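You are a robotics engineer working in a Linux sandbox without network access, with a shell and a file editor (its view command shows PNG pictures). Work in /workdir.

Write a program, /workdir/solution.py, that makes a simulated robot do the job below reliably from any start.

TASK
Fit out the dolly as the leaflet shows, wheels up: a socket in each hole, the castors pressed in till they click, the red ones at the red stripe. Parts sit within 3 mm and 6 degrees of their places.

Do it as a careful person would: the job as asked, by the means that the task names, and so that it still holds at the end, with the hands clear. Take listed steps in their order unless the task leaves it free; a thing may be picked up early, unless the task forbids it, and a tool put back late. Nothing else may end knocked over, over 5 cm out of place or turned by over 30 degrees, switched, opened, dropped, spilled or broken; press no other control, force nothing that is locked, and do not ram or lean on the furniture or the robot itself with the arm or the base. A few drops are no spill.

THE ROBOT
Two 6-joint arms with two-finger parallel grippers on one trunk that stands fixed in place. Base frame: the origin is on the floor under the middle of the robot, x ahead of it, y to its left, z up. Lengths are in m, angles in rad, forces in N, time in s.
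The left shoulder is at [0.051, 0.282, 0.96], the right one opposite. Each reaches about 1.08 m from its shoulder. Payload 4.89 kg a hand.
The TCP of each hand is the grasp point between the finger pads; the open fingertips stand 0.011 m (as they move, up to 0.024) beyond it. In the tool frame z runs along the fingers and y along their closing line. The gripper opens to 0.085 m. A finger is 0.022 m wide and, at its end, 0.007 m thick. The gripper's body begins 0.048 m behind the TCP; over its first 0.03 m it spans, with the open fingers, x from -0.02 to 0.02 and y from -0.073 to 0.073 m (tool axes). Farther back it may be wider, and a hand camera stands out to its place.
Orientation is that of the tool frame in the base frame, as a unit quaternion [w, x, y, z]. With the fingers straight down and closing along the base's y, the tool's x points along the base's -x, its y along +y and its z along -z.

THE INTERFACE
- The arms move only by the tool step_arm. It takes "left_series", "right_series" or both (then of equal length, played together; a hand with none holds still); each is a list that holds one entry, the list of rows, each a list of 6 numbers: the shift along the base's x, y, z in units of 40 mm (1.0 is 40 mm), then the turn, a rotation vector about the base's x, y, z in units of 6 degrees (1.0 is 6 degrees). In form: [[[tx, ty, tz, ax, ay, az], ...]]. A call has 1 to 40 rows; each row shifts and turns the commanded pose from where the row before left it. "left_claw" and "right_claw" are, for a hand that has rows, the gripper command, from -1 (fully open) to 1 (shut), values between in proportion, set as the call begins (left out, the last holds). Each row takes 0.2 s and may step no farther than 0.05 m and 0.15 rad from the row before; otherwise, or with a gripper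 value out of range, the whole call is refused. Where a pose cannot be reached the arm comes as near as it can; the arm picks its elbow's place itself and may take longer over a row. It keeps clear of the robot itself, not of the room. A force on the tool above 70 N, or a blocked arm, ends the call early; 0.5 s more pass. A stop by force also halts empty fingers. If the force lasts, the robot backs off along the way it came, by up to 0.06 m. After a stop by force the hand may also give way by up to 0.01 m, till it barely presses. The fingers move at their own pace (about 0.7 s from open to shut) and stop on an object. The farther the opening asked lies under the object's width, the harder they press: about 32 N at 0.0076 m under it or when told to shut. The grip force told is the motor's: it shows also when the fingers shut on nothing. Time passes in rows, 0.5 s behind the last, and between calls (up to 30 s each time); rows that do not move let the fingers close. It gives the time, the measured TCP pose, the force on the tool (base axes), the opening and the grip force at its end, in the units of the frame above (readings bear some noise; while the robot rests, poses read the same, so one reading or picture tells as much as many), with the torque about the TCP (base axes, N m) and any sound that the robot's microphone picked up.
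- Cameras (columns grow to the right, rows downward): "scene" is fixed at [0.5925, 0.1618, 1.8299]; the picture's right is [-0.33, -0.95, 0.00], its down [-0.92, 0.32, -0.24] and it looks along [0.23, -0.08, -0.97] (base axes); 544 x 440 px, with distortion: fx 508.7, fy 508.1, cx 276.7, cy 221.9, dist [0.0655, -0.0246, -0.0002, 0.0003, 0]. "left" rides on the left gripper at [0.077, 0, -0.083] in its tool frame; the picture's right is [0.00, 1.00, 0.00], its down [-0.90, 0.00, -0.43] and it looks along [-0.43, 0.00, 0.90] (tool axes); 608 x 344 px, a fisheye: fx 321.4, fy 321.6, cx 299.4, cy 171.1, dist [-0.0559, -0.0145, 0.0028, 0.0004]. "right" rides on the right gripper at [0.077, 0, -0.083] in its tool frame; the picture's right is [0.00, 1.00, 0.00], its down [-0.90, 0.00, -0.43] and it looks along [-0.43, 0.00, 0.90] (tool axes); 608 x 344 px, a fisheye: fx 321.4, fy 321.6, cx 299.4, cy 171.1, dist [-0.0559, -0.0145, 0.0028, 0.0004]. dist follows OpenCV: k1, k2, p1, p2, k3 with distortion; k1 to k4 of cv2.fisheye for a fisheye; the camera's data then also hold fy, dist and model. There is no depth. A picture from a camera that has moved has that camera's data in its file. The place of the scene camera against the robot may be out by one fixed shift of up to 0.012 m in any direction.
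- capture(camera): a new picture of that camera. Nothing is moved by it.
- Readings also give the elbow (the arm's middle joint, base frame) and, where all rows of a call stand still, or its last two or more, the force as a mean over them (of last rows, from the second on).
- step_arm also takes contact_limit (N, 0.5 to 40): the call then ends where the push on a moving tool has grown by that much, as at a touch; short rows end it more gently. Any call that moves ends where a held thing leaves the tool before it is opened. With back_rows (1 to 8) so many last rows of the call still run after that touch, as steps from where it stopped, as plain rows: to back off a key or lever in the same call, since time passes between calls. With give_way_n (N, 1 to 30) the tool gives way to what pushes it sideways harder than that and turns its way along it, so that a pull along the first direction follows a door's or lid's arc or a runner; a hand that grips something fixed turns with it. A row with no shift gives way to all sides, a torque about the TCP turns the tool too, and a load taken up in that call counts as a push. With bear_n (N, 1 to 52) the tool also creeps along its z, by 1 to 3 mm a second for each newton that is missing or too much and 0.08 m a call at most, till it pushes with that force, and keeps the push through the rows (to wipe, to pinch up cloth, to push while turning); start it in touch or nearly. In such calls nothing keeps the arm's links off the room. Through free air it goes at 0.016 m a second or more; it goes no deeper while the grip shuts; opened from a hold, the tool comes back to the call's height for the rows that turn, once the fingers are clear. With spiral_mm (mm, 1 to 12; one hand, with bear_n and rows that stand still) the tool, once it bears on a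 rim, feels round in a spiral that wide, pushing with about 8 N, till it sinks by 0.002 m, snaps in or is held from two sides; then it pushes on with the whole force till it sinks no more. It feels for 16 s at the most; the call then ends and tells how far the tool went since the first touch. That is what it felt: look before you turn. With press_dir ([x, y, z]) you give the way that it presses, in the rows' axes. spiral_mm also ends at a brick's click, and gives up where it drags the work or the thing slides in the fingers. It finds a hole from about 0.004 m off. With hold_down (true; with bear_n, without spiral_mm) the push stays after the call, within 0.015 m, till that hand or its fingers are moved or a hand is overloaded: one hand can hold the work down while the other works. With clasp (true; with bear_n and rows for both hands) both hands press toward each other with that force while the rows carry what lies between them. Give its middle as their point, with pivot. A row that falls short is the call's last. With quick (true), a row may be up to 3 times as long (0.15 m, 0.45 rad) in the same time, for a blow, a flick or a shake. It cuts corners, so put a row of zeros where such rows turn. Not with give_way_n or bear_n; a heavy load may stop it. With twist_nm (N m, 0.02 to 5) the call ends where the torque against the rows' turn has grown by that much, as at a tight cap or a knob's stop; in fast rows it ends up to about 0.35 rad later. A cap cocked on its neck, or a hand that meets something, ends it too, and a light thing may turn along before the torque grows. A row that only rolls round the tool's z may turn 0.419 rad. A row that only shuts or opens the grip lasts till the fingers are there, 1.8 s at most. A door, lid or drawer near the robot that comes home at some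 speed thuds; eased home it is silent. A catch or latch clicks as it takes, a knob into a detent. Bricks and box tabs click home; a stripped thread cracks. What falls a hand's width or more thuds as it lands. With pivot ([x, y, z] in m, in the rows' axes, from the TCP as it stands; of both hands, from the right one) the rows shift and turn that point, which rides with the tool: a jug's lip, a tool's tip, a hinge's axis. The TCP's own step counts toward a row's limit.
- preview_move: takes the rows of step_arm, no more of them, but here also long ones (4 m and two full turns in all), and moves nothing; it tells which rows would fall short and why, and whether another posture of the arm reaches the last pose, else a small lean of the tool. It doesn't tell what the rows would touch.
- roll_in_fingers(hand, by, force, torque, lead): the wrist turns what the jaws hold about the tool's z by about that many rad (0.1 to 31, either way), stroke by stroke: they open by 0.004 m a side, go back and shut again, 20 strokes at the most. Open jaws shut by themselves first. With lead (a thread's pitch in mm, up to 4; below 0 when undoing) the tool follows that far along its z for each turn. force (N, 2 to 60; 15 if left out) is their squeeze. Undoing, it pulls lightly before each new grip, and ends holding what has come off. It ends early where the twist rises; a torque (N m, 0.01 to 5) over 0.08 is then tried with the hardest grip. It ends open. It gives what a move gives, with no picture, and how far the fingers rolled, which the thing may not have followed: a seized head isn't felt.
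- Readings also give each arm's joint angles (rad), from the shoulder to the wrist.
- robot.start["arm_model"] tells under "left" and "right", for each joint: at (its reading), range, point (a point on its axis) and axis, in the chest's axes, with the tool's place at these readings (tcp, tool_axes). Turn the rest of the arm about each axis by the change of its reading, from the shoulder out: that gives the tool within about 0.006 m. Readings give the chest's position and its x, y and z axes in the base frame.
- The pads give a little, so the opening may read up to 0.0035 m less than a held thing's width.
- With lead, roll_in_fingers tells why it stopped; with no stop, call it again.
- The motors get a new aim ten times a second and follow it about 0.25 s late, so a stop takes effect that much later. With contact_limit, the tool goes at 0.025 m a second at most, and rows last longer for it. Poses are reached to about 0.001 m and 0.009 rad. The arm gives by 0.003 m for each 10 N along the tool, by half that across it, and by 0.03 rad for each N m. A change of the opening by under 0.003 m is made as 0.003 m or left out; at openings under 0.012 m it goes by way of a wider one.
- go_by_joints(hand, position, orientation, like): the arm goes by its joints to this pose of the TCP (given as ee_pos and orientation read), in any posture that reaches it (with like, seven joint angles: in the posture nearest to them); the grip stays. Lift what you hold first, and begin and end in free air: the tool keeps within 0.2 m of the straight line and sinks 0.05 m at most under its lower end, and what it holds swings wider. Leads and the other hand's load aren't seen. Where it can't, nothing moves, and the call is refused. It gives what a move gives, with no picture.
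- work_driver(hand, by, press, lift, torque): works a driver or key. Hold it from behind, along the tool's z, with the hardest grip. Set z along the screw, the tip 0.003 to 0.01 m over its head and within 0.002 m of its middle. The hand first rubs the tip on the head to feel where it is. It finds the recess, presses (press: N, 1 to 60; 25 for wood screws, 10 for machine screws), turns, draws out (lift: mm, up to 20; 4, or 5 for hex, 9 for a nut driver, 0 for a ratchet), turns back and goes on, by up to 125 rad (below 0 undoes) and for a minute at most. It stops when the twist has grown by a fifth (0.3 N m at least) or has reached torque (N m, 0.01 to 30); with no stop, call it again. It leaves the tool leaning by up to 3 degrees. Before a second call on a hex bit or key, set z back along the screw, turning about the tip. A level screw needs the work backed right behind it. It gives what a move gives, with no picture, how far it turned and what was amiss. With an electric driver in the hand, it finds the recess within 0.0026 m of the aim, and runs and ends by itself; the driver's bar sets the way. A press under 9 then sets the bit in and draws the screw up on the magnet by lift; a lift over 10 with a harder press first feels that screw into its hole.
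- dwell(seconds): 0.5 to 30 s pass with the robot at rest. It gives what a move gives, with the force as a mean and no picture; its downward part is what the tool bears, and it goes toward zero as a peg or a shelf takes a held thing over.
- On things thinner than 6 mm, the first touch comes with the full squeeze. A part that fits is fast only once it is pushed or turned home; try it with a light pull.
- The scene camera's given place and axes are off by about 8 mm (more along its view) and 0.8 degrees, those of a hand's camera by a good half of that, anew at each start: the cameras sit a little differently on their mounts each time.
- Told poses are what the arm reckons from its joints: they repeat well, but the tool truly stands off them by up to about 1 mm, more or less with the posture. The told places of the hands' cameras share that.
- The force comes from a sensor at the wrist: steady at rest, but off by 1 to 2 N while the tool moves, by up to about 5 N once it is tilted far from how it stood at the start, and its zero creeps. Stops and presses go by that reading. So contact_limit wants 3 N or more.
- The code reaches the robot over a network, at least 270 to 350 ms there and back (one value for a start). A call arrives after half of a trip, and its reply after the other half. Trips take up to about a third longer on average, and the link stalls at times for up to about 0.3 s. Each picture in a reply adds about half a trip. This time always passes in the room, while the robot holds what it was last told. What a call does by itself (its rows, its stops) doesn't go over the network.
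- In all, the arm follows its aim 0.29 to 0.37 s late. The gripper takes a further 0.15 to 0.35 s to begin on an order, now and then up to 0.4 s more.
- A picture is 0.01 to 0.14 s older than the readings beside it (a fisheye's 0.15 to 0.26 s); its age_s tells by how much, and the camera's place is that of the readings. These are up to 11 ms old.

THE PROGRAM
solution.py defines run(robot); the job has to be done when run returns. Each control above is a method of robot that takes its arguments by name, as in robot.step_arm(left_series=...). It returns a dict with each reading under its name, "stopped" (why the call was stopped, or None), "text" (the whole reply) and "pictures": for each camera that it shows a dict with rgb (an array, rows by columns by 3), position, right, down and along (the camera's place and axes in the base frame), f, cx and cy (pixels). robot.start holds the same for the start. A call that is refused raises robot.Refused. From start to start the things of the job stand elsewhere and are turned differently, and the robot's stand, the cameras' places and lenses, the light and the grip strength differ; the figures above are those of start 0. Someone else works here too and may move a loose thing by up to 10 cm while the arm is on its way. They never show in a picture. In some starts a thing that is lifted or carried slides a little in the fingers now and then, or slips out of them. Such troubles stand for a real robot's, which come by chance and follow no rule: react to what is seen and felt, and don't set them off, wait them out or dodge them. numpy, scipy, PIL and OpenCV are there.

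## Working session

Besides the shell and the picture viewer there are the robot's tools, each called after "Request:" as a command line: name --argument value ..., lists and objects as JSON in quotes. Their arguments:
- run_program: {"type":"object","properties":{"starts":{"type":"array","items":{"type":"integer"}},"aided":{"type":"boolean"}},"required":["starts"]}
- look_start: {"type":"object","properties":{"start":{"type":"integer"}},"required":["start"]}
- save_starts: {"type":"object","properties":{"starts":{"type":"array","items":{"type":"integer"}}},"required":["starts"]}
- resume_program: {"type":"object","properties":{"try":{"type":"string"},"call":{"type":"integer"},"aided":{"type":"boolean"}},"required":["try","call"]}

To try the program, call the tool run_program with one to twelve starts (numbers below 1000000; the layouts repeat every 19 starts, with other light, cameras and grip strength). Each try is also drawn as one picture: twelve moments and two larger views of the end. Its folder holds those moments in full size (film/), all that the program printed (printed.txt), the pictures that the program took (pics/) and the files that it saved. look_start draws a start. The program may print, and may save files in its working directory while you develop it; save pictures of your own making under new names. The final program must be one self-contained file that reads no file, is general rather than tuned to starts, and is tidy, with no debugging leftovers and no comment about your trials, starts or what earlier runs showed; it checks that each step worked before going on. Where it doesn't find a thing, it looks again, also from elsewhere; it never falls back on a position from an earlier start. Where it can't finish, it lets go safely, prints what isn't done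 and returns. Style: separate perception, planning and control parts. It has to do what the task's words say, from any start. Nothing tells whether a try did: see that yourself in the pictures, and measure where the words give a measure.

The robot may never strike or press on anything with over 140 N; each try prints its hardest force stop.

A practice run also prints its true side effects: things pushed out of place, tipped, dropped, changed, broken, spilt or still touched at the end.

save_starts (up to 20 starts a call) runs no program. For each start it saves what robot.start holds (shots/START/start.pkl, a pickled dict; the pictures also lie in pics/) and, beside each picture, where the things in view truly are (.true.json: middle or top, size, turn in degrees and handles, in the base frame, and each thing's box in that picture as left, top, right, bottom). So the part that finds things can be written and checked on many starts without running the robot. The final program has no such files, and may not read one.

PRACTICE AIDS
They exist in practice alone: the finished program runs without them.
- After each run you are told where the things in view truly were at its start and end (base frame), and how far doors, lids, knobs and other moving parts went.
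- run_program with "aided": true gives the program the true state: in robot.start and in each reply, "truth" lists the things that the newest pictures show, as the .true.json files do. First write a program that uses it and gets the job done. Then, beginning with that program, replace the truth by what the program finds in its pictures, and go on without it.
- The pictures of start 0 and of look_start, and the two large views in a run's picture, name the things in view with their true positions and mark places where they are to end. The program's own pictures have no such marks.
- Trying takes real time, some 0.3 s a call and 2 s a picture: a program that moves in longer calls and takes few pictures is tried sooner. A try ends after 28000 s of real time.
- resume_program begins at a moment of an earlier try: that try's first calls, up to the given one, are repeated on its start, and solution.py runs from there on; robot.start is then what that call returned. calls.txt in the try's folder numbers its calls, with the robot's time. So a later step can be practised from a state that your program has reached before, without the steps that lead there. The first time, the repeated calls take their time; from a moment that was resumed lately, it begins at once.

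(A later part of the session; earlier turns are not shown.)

```bash
cd /workdir && ls && ls src dev && wc -l src/*.py && cat build.sh && cat dev/hook.py dev/hook_off.py
```

```text
build.sh
dev
pics
runs
shots
solution.py
src
start0
v
dev:
a.txt
base.py
cam0.py
col.npy
collect.py
ed.py
eng0.py
exp13.py
exp14.py
exp7.py
hook.py
hook_off.py
lg.sh
m1.py
m2.py
m3.py
models0.py
sheet.py
sol.py
t_all.py
t_bias.py
t_board.py
t_cal.py
t_close.py
t_col.py
t_false.py
t_find.py
t_held.py
t_leaf.py
t_mc.py
t_plan.py
t_plan2.py
t_run.py
t_shots.py
t_show.py
t_top.py
t_why.py
t_why2.py
x1.pkl
x2.pkl
x3.pkl

src:
a_models.py
b_perception.py
c_planning.py
d_control.py
e_job.py
  371 src/a_models.py
  618 src/b_perception.py
  462 src/c_planning.py
  143 src/d_control.py
  430 src/e_job.py
 2024 total
#!/bin/sh
# joins the modules into solution.py; extra files given as arguments are appended
cd /workdir
cat src/[a-e]_*.py > dev/sol.py
cat dev/sol.py "$@" > solution.py


# ---- practice only
import pickle, time
class Logged:
    def __init__(self, robot):
        self.robot, self.start, self.shots, self.calls, self.t = robot, robot.start, [], 0, 0
    def capture(self, **kw):
        self.calls += 1
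        r = self.robot.capture(**kw); self.last_truth = r.get('truth'); return r
    def step_arm(self, **kw):
        self.calls += 1
        r = self.robot.step_arm(**kw); self.t = r['t']
        h = 'left' if 'left_series' in kw else 'right'
        if r['stopped'] or 'heard' in r['text']:
            print('    #%d' % self.calls, h[0], np.round(r[h + '_ee_pos'], 4), 'F', r[h + '_contact_force'], 'w', r[h + '_grip_width'], str(r['stopped'])[:70], [l for l in r['text'].splitlines() if l.startswith('heard')])
        return r
MID = {SOCKET: np.array([0, 0, -0.006]), GREY_CASTOR: np.array([0.011, 0, 0.0195]), RED_CASTOR: np.array([0.017, 0, 0.0195])}
NAMES = {SOCKET: 'castor socket', GREY_CASTOR: 'grey castor', RED_CASTOR: 'red braked castor'}
def versus(robot, kind, pose):
    T = [t for t in (robot.last_truth or []) if t['name'] == NAMES[kind]]
    if not T: return ''
    c = spot(pose, MID[kind]); t = min(T, key=lambda t: length(c - t['centre']))
    yaw = np.degrees(np.arctan2(pose[1, 0], pose[0, 0]))
    return 'err %s yaw %.0f tilt %.0f/%.0f' % (np.round((c - t['centre']) * 1000, 1), 0 if kind is SOCKET else (yaw - t['yaw'] + 180) % 360 - 180, tilt(pose[:3, 2]) / DEGREE, t['tilt'])
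def _wrap():
    take, held, confirm, leave, lower = Job.take, Scene.find_held, Scene.confirm, Job.leave, Arm.lower_into
    def take2(self, route):
        p = route.part
        print('#%d t%.0f take %s %s %s cost %.1f w%.0f lean %.0f' % (self.robot.calls, self.robot.t, p.kind.name, np.round(spot(inverse(self.scene.board), p.centre) * 1000), self.arm.side, route.cost, route.width * 1000, tilt(-(p.pose @ route.grasp)[:3, 2]) / DEGREE))
        take(self, route)
    def held2(self, load, view):
        before = load.pose; r = held(self, load, view)
        ROBOT.shots.append(dict(tag='held', call=ROBOT.calls, rgb=view.rgb, side=[a.side for a in JOB.arms if a.camera is view.camera][0], tool=view.tool, mm=view.millimetres, kind=load.kind.name, before=view.tool @ before, after=None if r is None else view.tool @ r, truth=ROBOT.last_truth, parts=[(p.kind.name, p.pose) for p in self.parts]))
        if r is not None:
            _, shown, borne = measure(load.kind, view.tool @ r, [view], [], HELD_SPREAD, reaches=(2,))
            print('    held %.1f %.2f' % (load.kind.discord(r, before) * 1000, borne.sum() / (shown.sum() + 15)))
        if r is not None and ROBOT.last_truth: print('        ', versus(ROBOT, load.kind, view.tool @ r), '| before', versus(ROBOT, load.kind, view.tool @ before))
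        return r
    def confirm2(self, part, view):
        before = part.pose; r = confirm(self, part, view)
        ROBOT.shots.append(dict(tag='confirm', call=ROBOT.calls, rgb=view.rgb, side=[a.side for a in JOB.arms if a.camera is view.camera][0], tool=view.tool, mm=view.millimetres, kind=part.kind.name, before=before, after=part.pose if r else None, truth=ROBOT.last_truth, parts=[(p.kind.name, p.pose) for p in self.parts if p is not part]))
        if ROBOT.last_truth: print('        ', versus(ROBOT, part.kind, part.pose), 'reg', np.round((view.tool - view.told)[:3, 3] * 1000, 1))
        return r
    def leave2(self, station):
        print('    leave', 'pressed' if station.pressed else 'hole' if station.in_hole else 'lying', np.round(spot(inverse(self.scene.board), station.pose[:3, 3]) * 1000), 'lean %.0f' % (tilt(-self.arm.pose[:3, 2]) / DEGREE), 'F', self.arm.force)
        leave(self, station)
    def lower2(self, floor, inside):
        p, c = self.pose, ROBOT.calls; r = lower(self, floor, inside); print('    lowered', r, 'calls %d left %.1f' % (ROBOT.calls - c, (self.height - floor) * 1000), np.round((self.pose - p)[:2, 3] * 1000, 1)); return r
    still, read_spot = Scene.is_still_there, Scene.read_spot
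    def still2(self, part, views, spread):
        pose, shown, borne = measure(part.kind, part.pose, views, self.screens(without=part), spread, reaches=(6, 3, 2))
        print('    still', part.kind.name, '%.1f %.2f' % (part.kind.discord(pose, part.pose) * 1000, borne.sum() / (shown.sum() + 5)))
        return still(self, part, views, spread)
    def read2(self, kind, place, evidences):
        r = read_spot(self, kind, place, evidences)
        print('   ', kind.name, np.round(spot(inverse(self.board), place), 3), '%.2f %.2f' % (r.edges, r.colours), 'rests' * bool(self.could_rest(kind, r.pose)))
        return r
    Scene.is_still_there, Scene.read_spot = still2, read2
    Job.take, Scene.find_held, Scene.confirm, Job.leave, Arm.lower_into = take2, held2, confirm2, leave2, lower2
_wrap()
def run(robot):
    global ROBOT, JOB
    import io, contextlib, traceback
    ROBOT = Logged(robot); JOB = job = Job(ROBOT); t0 = time.time(); out = io.StringIO()
    with contextlib.redirect_stdout(out):
        try:
            try: job.do()
            except Impasse as reason: print(f"Stopping: {reason}.")
            job.finish()
        except Exception: print(traceback.format_exc())
    open('log.txt', 'w').write(out.getvalue())
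    lines = out.getvalue().splitlines()
    print('\n'.join(l[:110] for l in lines if l.startswith(('Looking', 'Searching', 'Stopping', 'Not done', 'Traceback')))[-700:])
    print('moves %d calls %d t %.0f real %.0f' % (sum(' take ' in l for l in lines), ROBOT.calls, ROBOT.t, time.time() - t0))
    if job.scene: pickle.dump(dict(shots=ROBOT.shots, board=job.scene.board, deck=job.scene.deck, cams={a.side: {k: v for k, v in vars(a.camera).items() if k != 'rays'} for a in job.arms}), open('shots.pkl', 'wb'))

# lays parts on the bench beside the mat, forgets them, and goes on
_find = Job.find_everything
def _find2(self):
    _find(self)
    global free_spots
    keep = free_spots
    for kind, where in ((SOCKET, (0.475, -0.06)), (SOCKET, (-0.47, 0.05)), (GREY_CASTOR, (-0.48, -0.1))):
        free_spots = lambda room: moved(room.board, np.array([(*where, -0.012)]))
        part = min((p for p in self.scene.parts if p.kind is kind and abs(spot(inverse(self.scene.board), p.centre)[0]) < 0.42 and (kind is SOCKET or tilt(p.pose[:3, 2]) > 1)), key=lambda p: length(p.centre - free_spots(self.room())[0]))
        goals = list(lying_stations(part, self.room(part)))
        route = self.route(part, goals, [])
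        print('LAY', kind.name, where, route.cost)
        if np.isfinite(route.cost):
            try:
                self.use(self.arms[route.arm]); self.take(route); self.lift(route); self.deliver(route); self.let_go()
            except Setback as e:
                print('LAY failed', e); self.free_hand()
    free_spots = keep
    self.scene.parts = []
    self.search([], [SURVEY, WIDER_SURVEY])
Job.find_everything = _find2
```

```bash
cd /workdir && cat src/a_*.py src/b_*.py
```

```text
"""Fit out the box dolly: a socket into each hole of the deck, then the grey and the red castors.

The file has five parts:
  models      the shapes of the board, the kit and the hand
  perception  finds the board and the parts in the pictures and measures their poses
  planning    kinematics, clearances, paths, and the grasps that bring a part to its place
  control     moves one arm
  the job     takes the leaflet's steps in their order and checks each of them

Lengths are in metres, angles in radians, forces in newtons. A pose is a 4 x 4 matrix.
"""
from dataclasses import dataclass, field
from functools import cached_property, lru_cache
from itertools import product

import cv2
import numpy as np
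from scipy.spatial import ConvexHull, cKDTree
from scipy.spatial.transform import Rotation

# =====================================================================================
# Models
# =====================================================================================

X, Y, Z = np.eye(3)
DEGREE = np.pi / 180
RANDOM = np.random.default_rng(0)


def length(vectors):
    return np.sqrt((vectors * vectors).sum(-1))


def unit(vectors):
    return vectors / np.maximum(length(vectors), 1e-12)[..., None]


def frame(rotation=np.eye(3), place=(0, 0, 0)):
    rotation, place = np.asarray(rotation), np.asarray(place)
    pose = np.zeros(np.broadcast_shapes(rotation.shape[:-2], place.shape[:-1]) + (4, 4))
    pose[..., :3, :3], pose[..., :3, 3], pose[..., 3, 3] = rotation, place, 1
    return pose


def shift(offset):
    return frame(place=offset)


def turn(axis, angle=1.0):
    """Turn about an axis through the origin; without an angle the axis is a rotation vector."""
    vectors = np.asarray(axis) * np.asarray(angle, float)[..., None]
    matrices = Rotation.from_rotvec(vectors.reshape(-1, 3)).as_matrix()
    return frame(matrices.reshape(vectors.shape + (3,)))


def twist(steps, centre=np.zeros(3)):
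    """A shift (first three numbers) and a turn about the centre (last three)."""
    return shift(steps[..., :3] + centre) @ turn(steps[..., 3:]) @ shift(-centre)


def inverse(pose):
    back = np.swapaxes(pose[..., :3, :3], -1, -2)
    return frame(back, -(back @ pose[..., :3, 3:])[..., 0])


def moved(pose, points):
    """Points (n x 3) as one pose or each of many poses carries them."""
    return points @ np.swapaxes(pose[..., :3, :3], -1, -2) + pose[..., None, :3, 3]


def spot(pose, point):
    """One point as one pose or each of many poses carries it."""
    return pose[..., :3, :3] @ point + pose[..., :3, 3]


def turn_between(first, second):
    """The rotation vector, in the outer frame, that turns the first pose like the second."""
    change = second[..., :3, :3] @ np.swapaxes(first[..., :3, :3], -1, -2)
    return Rotation.from_matrix(change.reshape(-1, 3, 3)).as_rotvec().reshape(change.shape[:-1])


def tilt(direction):
    return np.arccos(np.clip(direction[..., 2], -1, 1))


def even_points(count):
    """Points that cover the unit square evenly, however many of the first ones are taken."""
    return (0.5 + np.arange(count)[:, None] * np.array([0.75487767, 0.56984029])) % 1


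def even_directions(count):
    height = 1 - (2 * np.arange(count) + 1) / count
    around = np.arange(count) * np.pi * (3 - np.sqrt(5))
    return np.c_[np.sqrt(1 - height ** 2)[:, None] * np.c_[np.cos(around), np.sin(around)], height]


def block(x, y, z):
    """An upright box, as its low and its high corner."""
    return np.sort([x, y, z], axis=1).T.astype(float)


def corners(box):
    return np.array(list(product(*box.T)))


def box_gaps(points, boxes):
    """Signed distance of the points from each box; the boxes run along the first axis."""
    boxes = boxes.astype(np.float32).reshape(boxes.shape + (1,) * (points.ndim - 1))
    x, y, z = (np.maximum(boxes[:, 0, axis] - values, values - boxes[:, 1, axis])
               for axis, values in enumerate(np.moveaxis(points, -1, 0).astype(np.float32, order="C")))
    outside = np.sqrt(sum(np.maximum(beyond, 0) ** 2 for beyond in (x, y, z)))
    return outside + np.minimum(np.maximum(np.maximum(x, y), z), 0)


def lathe(profile, sides, centre=(0, 0, 0), axis=2):
    """Corners of a round body with the given (radius, height) rings."""
    around = np.arange(sides) * 2 * np.pi / sides
    rings = [np.c_[radius * np.cos(around), radius * np.sin(around), np.full(sides, height)]
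             for radius, height in profile]
    return np.concatenate(rings)[:, [0, 1, 2] if axis == 2 else [0, 2, 1]] + centre


def prism(outline, across):
    return np.array([(x, y, z) for x, z in outline for y in across])


GREEN, WOOD, RED, GREY, DARK, STEEL, WHITE, HOLE, BENCH, UNKNOWN = range(10)


class Solid:
    """A convex piece of one colour, with sample points along its edges."""

    def __init__(self, points, colour, creased=True, spacing=0.002):
        hull = ConvexHull(points)
        self.corners, self.colour, self.faces = points, colour, points[hull.simplices]
        self.planes = np.unique(hull.equations.round(6) + 0.0, axis=0)
        self.middle = (points.min(0) + points.max(0)) / 2
        self.radius = length(points - self.middle).max()

        face, corner = np.nonzero(hull.neighbors > np.arange(len(self.faces))[:, None])
        sides = hull.equations[np.c_[face, hull.neighbors[face, corner]]]
        bend = (sides[:, 0, :3] * sides[:, 1, :3]).sum(1)
        start = self.faces[face, (corner + 1) % 3]
        along = self.faces[face, (corner + 2) % 3] - start
        counts = np.maximum(1, np.round(length(along) / spacing)).astype(int) * (bend < 1 - 1e-6)
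        edge = np.repeat(np.arange(len(counts)), counts)
        share = (np.arange(len(edge)) - (np.cumsum(counts) - counts)[edge] + 0.5) / counts[edge]
        self.edge_points = start[edge] + share[:, None] * along[edge]
        self.edge_tangents = unit(along[edge])
        self.edge_sides = sides[edge]
        self.edge_creased = (bend[edge] < 0.55) & creased

    def entry(self, origins, rays):
        """How far along its unit direction each ray enters; infinite where it misses."""
        reach = np.full(len(rays), np.inf)
        to_middle = self.middle - origins
        near = (to_middle ** 2).sum(-1) - (to_middle * rays).sum(-1) ** 2 < self.radius ** 2
        if near.any():
            origins = origins if origins.ndim == 1 else origins[near]
            slope = rays[near] @ self.planes[:, :3].T + 1e-12
            meeting = -(origins @ self.planes[:, :3].T + self.planes[:, 3]) / slope
            enter = np.where(slope < 0, meeting, -np.inf).max(1)
            leave = np.where(slope > 0, meeting, np.inf).min(1)
            reach[near] = np.where((enter < leave) & (enter > 0), enter, np.inf)
        return reach


class Shape:
    """A rigid thing made of convex pieces."""

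    SIGHT_DIRECTIONS = even_directions(240)
    SIGHT_POINTS = 240

    def __init__(self, solids):
        self.solids = solids
        self.corners = np.concatenate([solid.corners for solid in solids])
        self.middle = (self.corners.min(0) + self.corners.max(0)) / 2
        self.radius = length(self.corners - self.middle).max()
        self.edge_points = np.concatenate([solid.edge_points for solid in solids])
        self.edge_tangents = np.concatenate([solid.edge_tangents for solid in solids])
        self.edge_sides = np.concatenate([solid.edge_sides for solid in solids])
        self.edge_creased = np.concatenate([solid.edge_creased for solid in solids])

    def cast(self, origins, rays):
        """Distance to the first piece that each ray meets, and that piece's colour."""
        reach = np.array([solid.entry(origins, rays) for solid in self.solids])
        return reach.min(0), np.array([solid.colour for solid in self.solids])[reach.argmin(0)]

    def hides(self, eye, points):
        return self.cast(eye, unit(points - eye))[0] < length(points - eye) - 0.0005

    def outline(self, eye):
        """Indices of the edge points that show as edges from there."""
        facing = self.edge_sides @ np.append(eye, 1) > 0
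        shown = np.nonzero((facing[:, 0] != facing[:, 1]) | (facing[:, 0] & self.edge_creased))[0]
        return shown[~self.hides(eye, self.edge_points[shown])]

    @cached_property
    def skin(self):
        """Points about 4 mm apart that stand for the shape in checks of clearance."""
        points = self.edge_points[np.argsort(-length(self.edge_points - self.middle))]
        return points[np.unique(np.floor(points / 0.004), axis=0, return_index=True)[1]]

    @cached_property
    def sights(self):
        """For each sight direction: points spread over what shows, their colours, and its area."""
        points, colours, areas = [], [], []
        for direction in self.SIGHT_DIRECTIONS:
            axes = np.linalg.svd(direction[None])[2][1:]
            flat = self.corners @ axes.T
            size = np.ptp(flat, axis=0)
            origins = (flat.min(0) + even_points(4 * self.SIGHT_POINTS) * size) @ axes + direction
            reach, colour = self.cast(origins, np.broadcast_to(-direction, origins.shape))
            hits = np.nonzero(np.isfinite(reach))[0]
            areas.append(size.prod() * len(hits) / len(origins))
            hits = np.resize(hits, self.SIGHT_POINTS)
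            points.append(origins[hits] - reach[hits, None] * direction)
            colours.append(colour[hits])
        return np.array(points, np.float32), np.array(colours), np.array(areas)


def hole_mouth(centre, radius):
    return Solid(lathe([(radius, 0), (radius, 0.0001)], 24, centre), HOLE, False, 0.003)


# The board's frame: origin on the mat under the deck's middle, x to the right, y away from the
# robot. The deck's frame is the same, but with x toward the red stripe.
SIGNS = list(product((-1, 1), (1, -1)))
MAT_BLOCK = block((-0.43, 0.43), (-0.17, 0.17), (-0.012, 0))
DECK_BLOCK = block((-0.145, 0.145), (-0.1, 0.1), (0, 0.028))
STRIPE_BLOCK = block((0.122, 0.141), (-0.045, 0.045), (0.028, 0.0281))
RACK_BLOCKS = [block((side * (x - 0.022), side * (x + 0.022)), (-0.08, 0.07), (0, height))
               for x, height in ((0.215, 0.01), (0.31, 0.03)) for side in (-1, 1)]
STOP_BLOCKS = [block(sx * np.array(x), sy * np.array(y), (0, 0.005)) for sx, sy in SIGNS
               for x, y in (((0.114, 0.136), (0.101, 0.111)), ((0.146, 0.156), (0.069, 0.091)))]
DECK_HOLES = np.array([(0.108 * sx, 0.066 * sy, 0.028) for sx, sy in SIGNS])
SOCKET_RACK_HOLES = np.array([(0.215 * sx, 0.045 * sy - 0.005, 0.01) for sx, sy in SIGNS])
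CASTOR_RACK_HOLES = np.array([(0.31 * sx, 0.045 * sy - 0.005, 0.03) for sx, sy in SIGNS])
HOLES = np.r_[DECK_HOLES, SOCKET_RACK_HOLES, CASTOR_RACK_HOLES]
BENCH_BLOCK = block((-0.65, 0.57), (-0.205, 0.7), (-0.7, -0.012))
FIXED_BLOCKS = np.array([BENCH_BLOCK, MAT_BLOCK, DECK_BLOCK] + RACK_BLOCKS + STOP_BLOCKS)
KEEP_OUT_BLOCKS = np.array([block((-0.27, 0.27), (0.19, 0.5), (-0.1, 0.12)),  # the leaflet's foot
                            block((-0.27, 0.27), (0.225, 0.5), (0.1, 0.28)),  # its top leans back
                            block((-0.65, 0.6), (0.34, 0.7), (-0.1, 0.12)),  # stores at the back
                            block((-1.0, -0.64), (-1.0, 1.0), (-0.7, 1.5))])  # the side wall

BOARD = Shape([Solid(corners(MAT_BLOCK), GREEN, spacing=0.01)]
              + [Solid(corners(box), WOOD, spacing=0.005) for box in RACK_BLOCKS + STOP_BLOCKS]
              + [hole_mouth(centre, 0.0083) for centre in SOCKET_RACK_HOLES]
              + [hole_mouth(centre, 0.0052) for centre in CASTOR_RACK_HOLES])
BENCH_TOP = Shape([Solid(corners(block((-0.6, 0.55), (-0.2, 0.19), (-0.03, -0.012))), BENCH, spacing=1)])
DECK = Shape([Solid(corners(DECK_BLOCK), WOOD, spacing=0.005),
              Solid(corners(STRIPE_BLOCK), RED, False, 0.004)]
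             + [hole_mouth(centre, 0.0078) for centre in DECK_HOLES])

# A part's frame: origin on the face that it sits on, z up. A castor's wheel trails along x.
FLANGE_RADIUS, FLANGE_HEIGHT, BODY_RADIUS, BODY_LENGTH = 0.014, 0.009, 0.0075, 0.0205
WHEEL_CENTRE, WHEEL_RADIUS = np.array([0.013, 0, 0.04]), 0.025
FORK_WIDTH, STEM_RADIUS, STEM_LENGTH = 0.032, 0.005, 0.0265
CROWN = lathe([(0.016, 0.0027), (0.016, 0.009)], 32)
COLLAR = lathe([(0.0124, 0), (0.0124, 0.0035)], 32)


def socket_shape():
    return Shape([
        Solid(lathe([(FLANGE_RADIUS, 0), (FLANGE_RADIUS, FLANGE_HEIGHT)], 40), WHITE),
        Solid(lathe([(BODY_RADIUS, -BODY_LENGTH), (BODY_RADIUS, 0.001)], 24), WHITE),
        hole_mouth((0, 0, FLANGE_HEIGHT), 0.0069),
        hole_mouth((0, 0, -BODY_LENGTH - 0.0001), 0.006)])


def castor_shape(colour):
    tyre = [(WHEEL_RADIUS - inset, side * half) for side in (-1, 1)
            for inset, half in ((0.002, 0.01), (0.0006, 0.0094), (0, 0.008))]
    tip = [(STEM_RADIUS, 0.005), (0.0043, 0.0024), (0.0022, 0.0005), (0.0005, 0)]
    stem = [(STEM_RADIUS, 0.001)] + [(radius, rise - STEM_LENGTH) for radius, rise in tip]
    fork = [(-0.0136, 0.009), (0.0157, 0.009), (0.0217, 0.0423), (0.0169, 0.0479), (0.0069, 0.0469)]
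    lever = [(0.0153, 0.008), (0.0147, 0.012), (0.0492, 0.0172), (0.0498, 0.0132)]
    solids = [Solid(lathe(tyre, 40, WHEEL_CENTRE, axis=1), colour, False),
              Solid(lathe([(0.016, -0.0106), (0.016, 0.0106)], 32, WHEEL_CENTRE, axis=1), DARK),
              Solid(CROWN, STEEL),
              Solid(COLLAR, STEEL, False),
              Solid(lathe(stem, 20), STEEL, False),
              Solid(corners(block((-0.0136, 0.0157), (-0.0158, 0.0158), (0.009, 0.012))), STEEL, False)]
    solids += [Solid(prism(fork, side * (FORK_WIDTH / 2 - np.array([0, 0.003]))), STEEL, False)
               for side in (-1, 1)]
    if colour == RED:
        solids.append(Solid(prism(lever, (-0.0087, 0.0087)), RED))
    return Shape(solids)


@dataclass(frozen=True, eq=False)
class Kind:
    """A kind of part: its mark is the colour, and the centre the point, that it is spotted by."""
    name: str
    count: int
    shape: Shape
    mark: int
    centre: np.ndarray
    shank: float
    least_support: float  # the share of its edges that shows at the least; steel mirrors its setting

    def discord(self, first, second):
        """How far two poses of such a part lie apart; a socket's turn does not count."""
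        landmarks = np.array([self.centre, 0 * Z, -self.shank * Z])
        return length(moved(first, landmarks) - moved(second, landmarks)).max(-1)


SOCKET = Kind("socket", 4, socket_shape(), WHITE, FLANGE_HEIGHT / 2 * Z, BODY_LENGTH, 0.42)
GREY_CASTOR = Kind("grey castor", 2, castor_shape(GREY), GREY, WHEEL_CENTRE, STEM_LENGTH, 0.37)
RED_CASTOR = Kind("red castor", 2, castor_shape(RED), RED, WHEEL_CENTRE, STEM_LENGTH, 0.37)
KINDS = (SOCKET, GREY_CASTOR, RED_CASTOR)  # in the leaflet's order


@dataclass(eq=False)
class Part:
    """One part of the kit, with the views that show it. A held part is posed in the tool's frame."""
    kind: Kind
    pose: np.ndarray
    views: list = field(default_factory=list)

    @property
    def centre(self):
        return spot(self.pose, self.kind.centre)
< truncated lines 325-701 >
... look_up(self, points):
        """Row and column of points in the camera's frame, and whether they could show there."""
        pixels = self.view.camera.pixels(points)
        inside = self.view.camera.covers(pixels, 1)
        column, row = np.moveaxis(((pixels + 0.5) / 2 * inside[..., None]).astype(np.int32), -1, 0)
        return row, column, inside & (length(points) < self.depth[row, column] + 0.002)

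    def rate(self, shape, poses, count, sharp):
        """The evidence over the shape's image at each pose, and the area that could show."""
        points, colours, areas = shape.sights
        local = (self.to_camera @ poses).astype(np.float32)
        toward_eye = -(spot(local, shape.middle)[:, None] @ local[:, :3, :3])[:, 0]
        sight = (toward_eye @ shape.SIGHT_DIRECTIONS.T).argmax(1)
        row, column, shows = self.look_up(moved(local, points[sight, :count]))
        layers = self.sharp if sharp else self.soft
        evidence = layers[colours[sight, :count], row, column] * shows
        return evidence.mean(1) * areas[sight], shows.mean(1) * areas[sight]


NEAR_ENOUGH = 0.47


def likely_spots(kind, evidences, board):
    """Places over the bench where several views show the kind's colour, the likeliest first."""
    grid = np.stack(np.meshgrid(np.arange(-0.58, 0.56, 0.008), np.arange(-0.2, 0.23, 0.008),
                                np.arange(0, 0.09, 0.008)), -1).reshape(-1, 3)
    grid = moved(board, grid).astype(np.float32)
    total, seen = np.zeros(len(grid)), np.zeros(len(grid))
    for evidence in evidences:
        colours = [kind.mark] if kind is SOCKET else [kind.mark, DARK]
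        shown = np.maximum(evidence.sharp[colours], 0)
        shown = shown[0] + (0.5 * shown[-1] if kind is GREY_CASTOR else 0)
        middle, round_about = (cv2.GaussianBlur(shown, (0, 0), (3.5 if kind is SOCKET else 6) * size)
                               for size in (1, 3))
        shown = np.maximum(middle - round_about, 0)
        points = moved(evidence.to_camera.astype(np.float32), grid)
        row, column, shows = evidence.look_up(points)
        shows &= length(points) < NEAR_ENOUGH
        total += shows * np.sqrt(shown[row, column])
        seen += shows
    merit = total / (seen + 0.7) * (seen >= 2)
    while merit.max() > 0.13:
        place = grid[merit.argmax()]
        merit[length((grid - place) * (1, 1, 0.5)) < 0.025] = 0
        yield place


@dataclass
class Reading:
    """A part's pose, and how well the edges and the colours bear it out (0 to 1)."""
    pose: np.ndarray
    edges: float
    colours: float
    merit: float

    def shows(self, kind):
        return (self.edges > kind.least_support and self.colours > 0.1
                and self.edges + self.colours > (0.95 if kind is SOCKET else 0.72))


USUAL_CLARITY = 0.75
FREE_SPREAD = np.array([0.003] * 3 + [0.12] * 3)
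UPRIGHT_SPREAD = np.array([0.003] * 3 + [0.002, 0.002, 0.12])
SEATED_SPREAD = np.array([0.0002] * 3 + [0.002, 0.002, 0.12])
HELD_SPREAD = np.array([0.0004, 0.0002, 0.0004, 0.005, 0.02, 0.005])
SLID_SPREAD = np.array([0.002, 0.0003, 0.002, 0.03, 0.06, 0.03])
SEARCH_SPREAD = np.array([0.005] * 3 + [0.25] * 3)
SEARCH_ROUNDS = [(1, 90), (0.8, 60), (0.6, 45), (0.45, 32), (0.35, 24), (0.25, 18), (0.18, 12)]


def measure(kind, pose, views, screens, spread=FREE_SPREAD, axes=np.eye(4), reaches=(5, 3, 2)):
    """Fit a part to its edges; the spread is meant along the given axes of the part's frame.

    Gives its pose and, per view, the count of edge points shown and of those that a camera of
    the usual clarity would bear out.
    """
    def arrange(step):
        return pose @ axes @ twist(step, spot(inverse(axes), kind.centre)) @ inverse(axes)

    back = inverse(np.array([view.pose for view in views]))
    numbers, shown, borne = fit_edges([(view, kind.shape) for view in views],
                                      lambda step: back @ arrange(step), spread, reaches, screens)
    return arrange(numbers), shown, borne * [USUAL_CLARITY / view.camera.clarity for view in views]


def read(kind, pose, evidences, screens, **options):
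    """Measure a part near the given pose, and judge the result."""
    pose, shown, borne = measure(kind, pose, [e.view for e in evidences], screens, **options)
    evidence, area = np.sum([e.rate(kind.shape, pose[None], None, True) for e in evidences], 0)[:, 0]
    return Reading(pose, borne.sum() / max(shown.sum(), 30), evidence / max(area, 1e-4),
                   borne.sum() * 1.5e-6 + evidence - 0.2 * area)


def best_by_colour(kind, poses, evidences, spread, count):
    """Improve the poses until the colours agree with them; gives the best few that differ."""
    def score(tried, scale):
        points, sharp = (40, False) if scale > 0.4 else (120, scale < 0.2)
        return sum(evidence.rate(kind.shape, tried, points, sharp)[0] for evidence in evidences)

    poses = poses[np.argsort(-score(poses, 1))[:len(poses) // 20]]
    poses, best = climb(score, poses, spread, SEARCH_ROUNDS, kind.centre)[0], []
    while len(poses) and len(best) < count:
        best.append(poses[0])
        poses = poses[kind.discord(poses, poses[0]) > 0.005]
    return best


def slid_poses(load, view, count):
    """The poses to which a held part may have slid on the pads that best suit the picture's edges."""
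    shape, options = load.kind.shape, []
    slides = np.array(list(product(np.arange(-0.018, 0.019, 0.0015), [0], np.arange(-0.018, 0.019, 0.0015))))
    for angle in np.arange(-48, 49, 4) * DEGREE:
        pose = twist(np.r_[0, 0, 0, angle * Y], load.centre) @ load.pose
        shown = view.shown_edges(shape, view.tool @ pose, [])
        if len(shown) > 10:
            to_camera = inverse(view.camera.mount) @ shift(slides) @ pose
            points = shape.edge_points[shown]
            pixels = view.camera.pixels(moved(to_camera, points))
            along = view.camera.pixels(moved(to_camera, points + 1e-4 * shape.edge_tangents[shown])) - pixels
            x, y = np.moveaxis(unit(along), -1, 0)
            marks = (sample(view.grain, pixels) * np.stack([y * y - x * x, -2 * x * y], -1)).sum((1, 2))
            options.append((marks.max() / (len(shown) + 30), shift(slides[marks.argmax()]) @ pose))
    return [view.tool @ pose for _, pose in sorted(options, key=lambda option: -option[0])[:count]]


def views_of(place, views):
    return [view for view in views if length(view.pose[:3, 3] - place) < NEAR_ENOUGH
            and view.camera.covers(view.pixels(place[None]), 0)[0]]


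class Scene:
    """What is known of the bench: the board, the deck and the parts, all from the pictures."""

    def __init__(self, board, deck):
        self.board, self.deck, self.parts = board, deck, []

    def screens(self, without=None):
        return ([(BENCH_TOP, self.board), (BOARD, self.board), (DECK, self.deck)]
                + [(part.kind.shape, part.pose) for part in self.parts if part is not without])

    def missing(self, kind):
        return kind.count - sum(part.kind is kind for part in self.parts)

    def places(self, kind):
        """The finished poses of that kind of part, the far ones first."""
        holes = DECK_HOLES + (kind is not SOCKET) * FLANGE_HEIGHT * Z
        ends = {SOCKET: holes[:, 0] != 0, GREY_CASTOR: holes[:, 0] < 0, RED_CASTOR: holes[:, 0] > 0}
        poses = self.deck @ shift(holes[ends[kind]])
        return poses[np.argsort(-np.round((inverse(self.board) @ poses)[:, 1, 3], 1), kind="stable")]

    def seats(self, kind):
        """Where the origin of that kind of part lies when it stands in a hole."""
        if kind is SOCKET:
            return moved(self.deck, DECK_HOLES)
        return np.r_[moved(self.board, CASTOR_RACK_HOLES),
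                     moved(self.deck, DECK_HOLES + FLANGE_HEIGHT * Z)]

    def register(self, view, load=None):
        """Correct the tool's pose in a view by the board and the deck; `load` is what it holds."""
        def arrange(numbers):
            return inverse(view.told @ twist(numbers) @ view.camera.mount) @ poses

        poses = np.array([self.board, self.deck])
        held = [] if load is None else [(load.kind.shape, view.told @ load.pose)]
        numbers = fit_edges([(view, BOARD), (view, DECK)], arrange, TOOL_SPREAD, (4, 3, 2),
                            self.screens() + held)[0]
        view.tool = view.told @ twist(numbers)
        return view

    def is_covered(self, socket):
        top = spot(socket.pose, FLANGE_HEIGHT * Z)
        return any(length(part.pose[:3, 3] - top) < 0.004 for part in self.parts)

    def measure(self, part):
        """Fit a part to its views. One that is all but upright or in a hole is taken to be so."""
        kind, screens = part.kind, self.screens(without=part)
        fits = [measure(kind, part.pose, part.views, screens)]
        pose, seats = fits[0][0], self.seats(kind)
        if abs(pose[2, 2]) > np.cos(10 * DEGREE):
            upright = turn(np.cross(pose[:3, 2], Z) * np.sign(pose[2, 2])) @ pose
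            upright[:3, 3] += spot(pose, kind.centre) - spot(upright, kind.centre)
            seat, spread = seats[length(seats - upright[:3, 3]).argmin()], UPRIGHT_SPREAD
            if length(seat - upright[:3, 3]) < 0.005:
                upright[:3, 3], spread = seat, SEATED_SPREAD
            fits.append(measure(kind, upright, part.views, screens, spread))
        part.pose = fits[-1 if fits[-1][2].sum() > 0.78 * fits[0][2].sum() else 0][0]

    def could_rest(self, kind, pose):
        """Whether a part at that pose neither lies inside the fixed things nor floats."""
        points = moved(inverse(self.board) @ pose, kind.shape.skin)
        gaps = box_gaps(points, FIXED_BLOCKS).min(0)
        gaps[length(points[:, None, :2] - HOLES[:, :2]).min(1) < 0.01] = 0
        return -0.003 < gaps.min() < 0.012

    def read_spot(self, kind, place, evidences):
        """The pose of that kind of part, lying any way, that best explains the views of a place."""
        def scattered(turns):
            places = place + RANDOM.normal(size=(len(turns), 3)) * 0.004
            return shift(places) @ turns @ shift(-kind.centre)

        def best_of(poses, known=()):
            readings = [*known, *(read(kind, pose, evidences, self.screens()) for pose in poses)]
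            return max(readings, key=lambda reading: (self.could_rest(kind, reading.pose), reading.merit))

        any_way = scattered(frame(Rotation.random(3000, random_state=RANDOM).as_matrix()))
        upright = scattered(turn(Z, np.linspace(0, 2 * np.pi, 400)))
        best = best_of(best_by_colour(kind, any_way, evidences, SEARCH_SPREAD, 4) + best_by_colour(
            kind, upright, evidences, SEARCH_SPREAD * (1, 1, 1, 0, 0, 1), 2))
        if kind is not SOCKET and 0.3 < best.edges < 0.62:
            poses = [best.pose @ shift(kind.centre) @ turn(Z, flip) @ turn(Y, angle * DEGREE)
                     @ shift(-kind.centre) for flip in (0, np.pi) for angle in range(0, 360, 8)]
            best = best_of([pose for pose in poses if self.could_rest(kind, pose)], [best])
        return best

    def is_still_there(self, part, views, spread):
        """Whether the views show the part's edges at its pose."""
        pose, shown, borne = measure(part.kind, part.pose, views, self.screens(without=part), spread,
                                     reaches=(6, 3, 2))
        return (part.kind.discord(pose, part.pose) < 0.005
                and borne.sum() > part.kind.least_support * (shown.sum() + 5))

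    def confirm(self, part, view):
        """Whether a new view shows the part where it was; if so, it helps to measure it."""
        if not self.is_still_there(part, [view], FREE_SPREAD / 6):
            return False
        part.views.append(view)
        self.measure(part)
        return True

    def review(self, views):
        """Measure anew the known parts that the views should show, and forget those that are gone."""
        for part in sorted(self.parts, key=lambda part: part.kind is SOCKET):
            near, screens = views_of(part.centre, views), self.screens(without=part)
            shown = sum(len(view.shown_edges(part.kind.shape, part.pose, screens)) for view in near)
            if len(near) < 2 or shown < 4000 * part.kind.shape.radius or self.is_covered(part):
                continue
            if self.is_still_there(part, near, FREE_SPREAD):
                part.views = near
                self.measure(part)
            else:
                self.parts.remove(part)

    def update(self, views):
        """Review the known parts, and look for the others where their colours show."""
        self.review(views)
        if not any(self.missing(kind) for kind in KINDS):
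            return
        evidences = [Evidence(view, self.screens()) for view in views]
        for kind in reversed(KINDS):
            self.add_covered_sockets()
            barren = []
            while self.missing(kind) > 0 and len(barren) < 6:
                place = next((place for place in likely_spots(kind, evidences, self.board)
                              if all(length(place - other) > 0.02 for other in barren)), None)
                if place is None:
                    break
                near = views_of(place, views)
                reading = self.read_spot(kind, place, [each for each in evidences if each.view in near])
                if not (reading.shows(kind) and self.could_rest(kind, reading.pose)):
                    barren.append(place)
                    continue
                part = Part(kind, reading.pose, near)
                self.measure(part)
                self.parts.append(part)
                for evidence in evidences:
                    evidence.explain(part)

    def add_covered_sockets(self):
        """A castor that stands at a flange's height over the deck has a socket under it."""
        for socket in (Part(SOCKET, place) for place in self.places(SOCKET)):
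            if self.is_covered(socket) and all(length(part.centre - socket.centre) > 0.01
                                               for part in self.parts):
                self.parts.append(socket)

    def find_held(self, load, view):
        """The pose in the tool's frame of the part between the fingers, or None if it is unclear."""
        def fit(pose, spread):
            axes = frame((inverse(pose) @ view.tool)[:3, :3])
            pose, shown, borne = measure(load.kind, pose, [view], [], spread, axes, (7, 4, 3, 2))
            return borne.sum() / (shown.sum() + 15), pose

        expected = view.tool @ load.pose
        support, pose = fit(expected, HELD_SPREAD)
        if support < 0.5 or load.kind.discord(pose, expected) > 0.0015:
            fits = [fit(start, SLID_SPREAD) for start in [pose] + slid_poses(load, view, 5)]
            best = max(fits, key=lambda option: option[0])
            if best[0] > support + 0.05:
                support, pose = best
        return inverse(view.tool) @ pose if support > 0.4 else None
```

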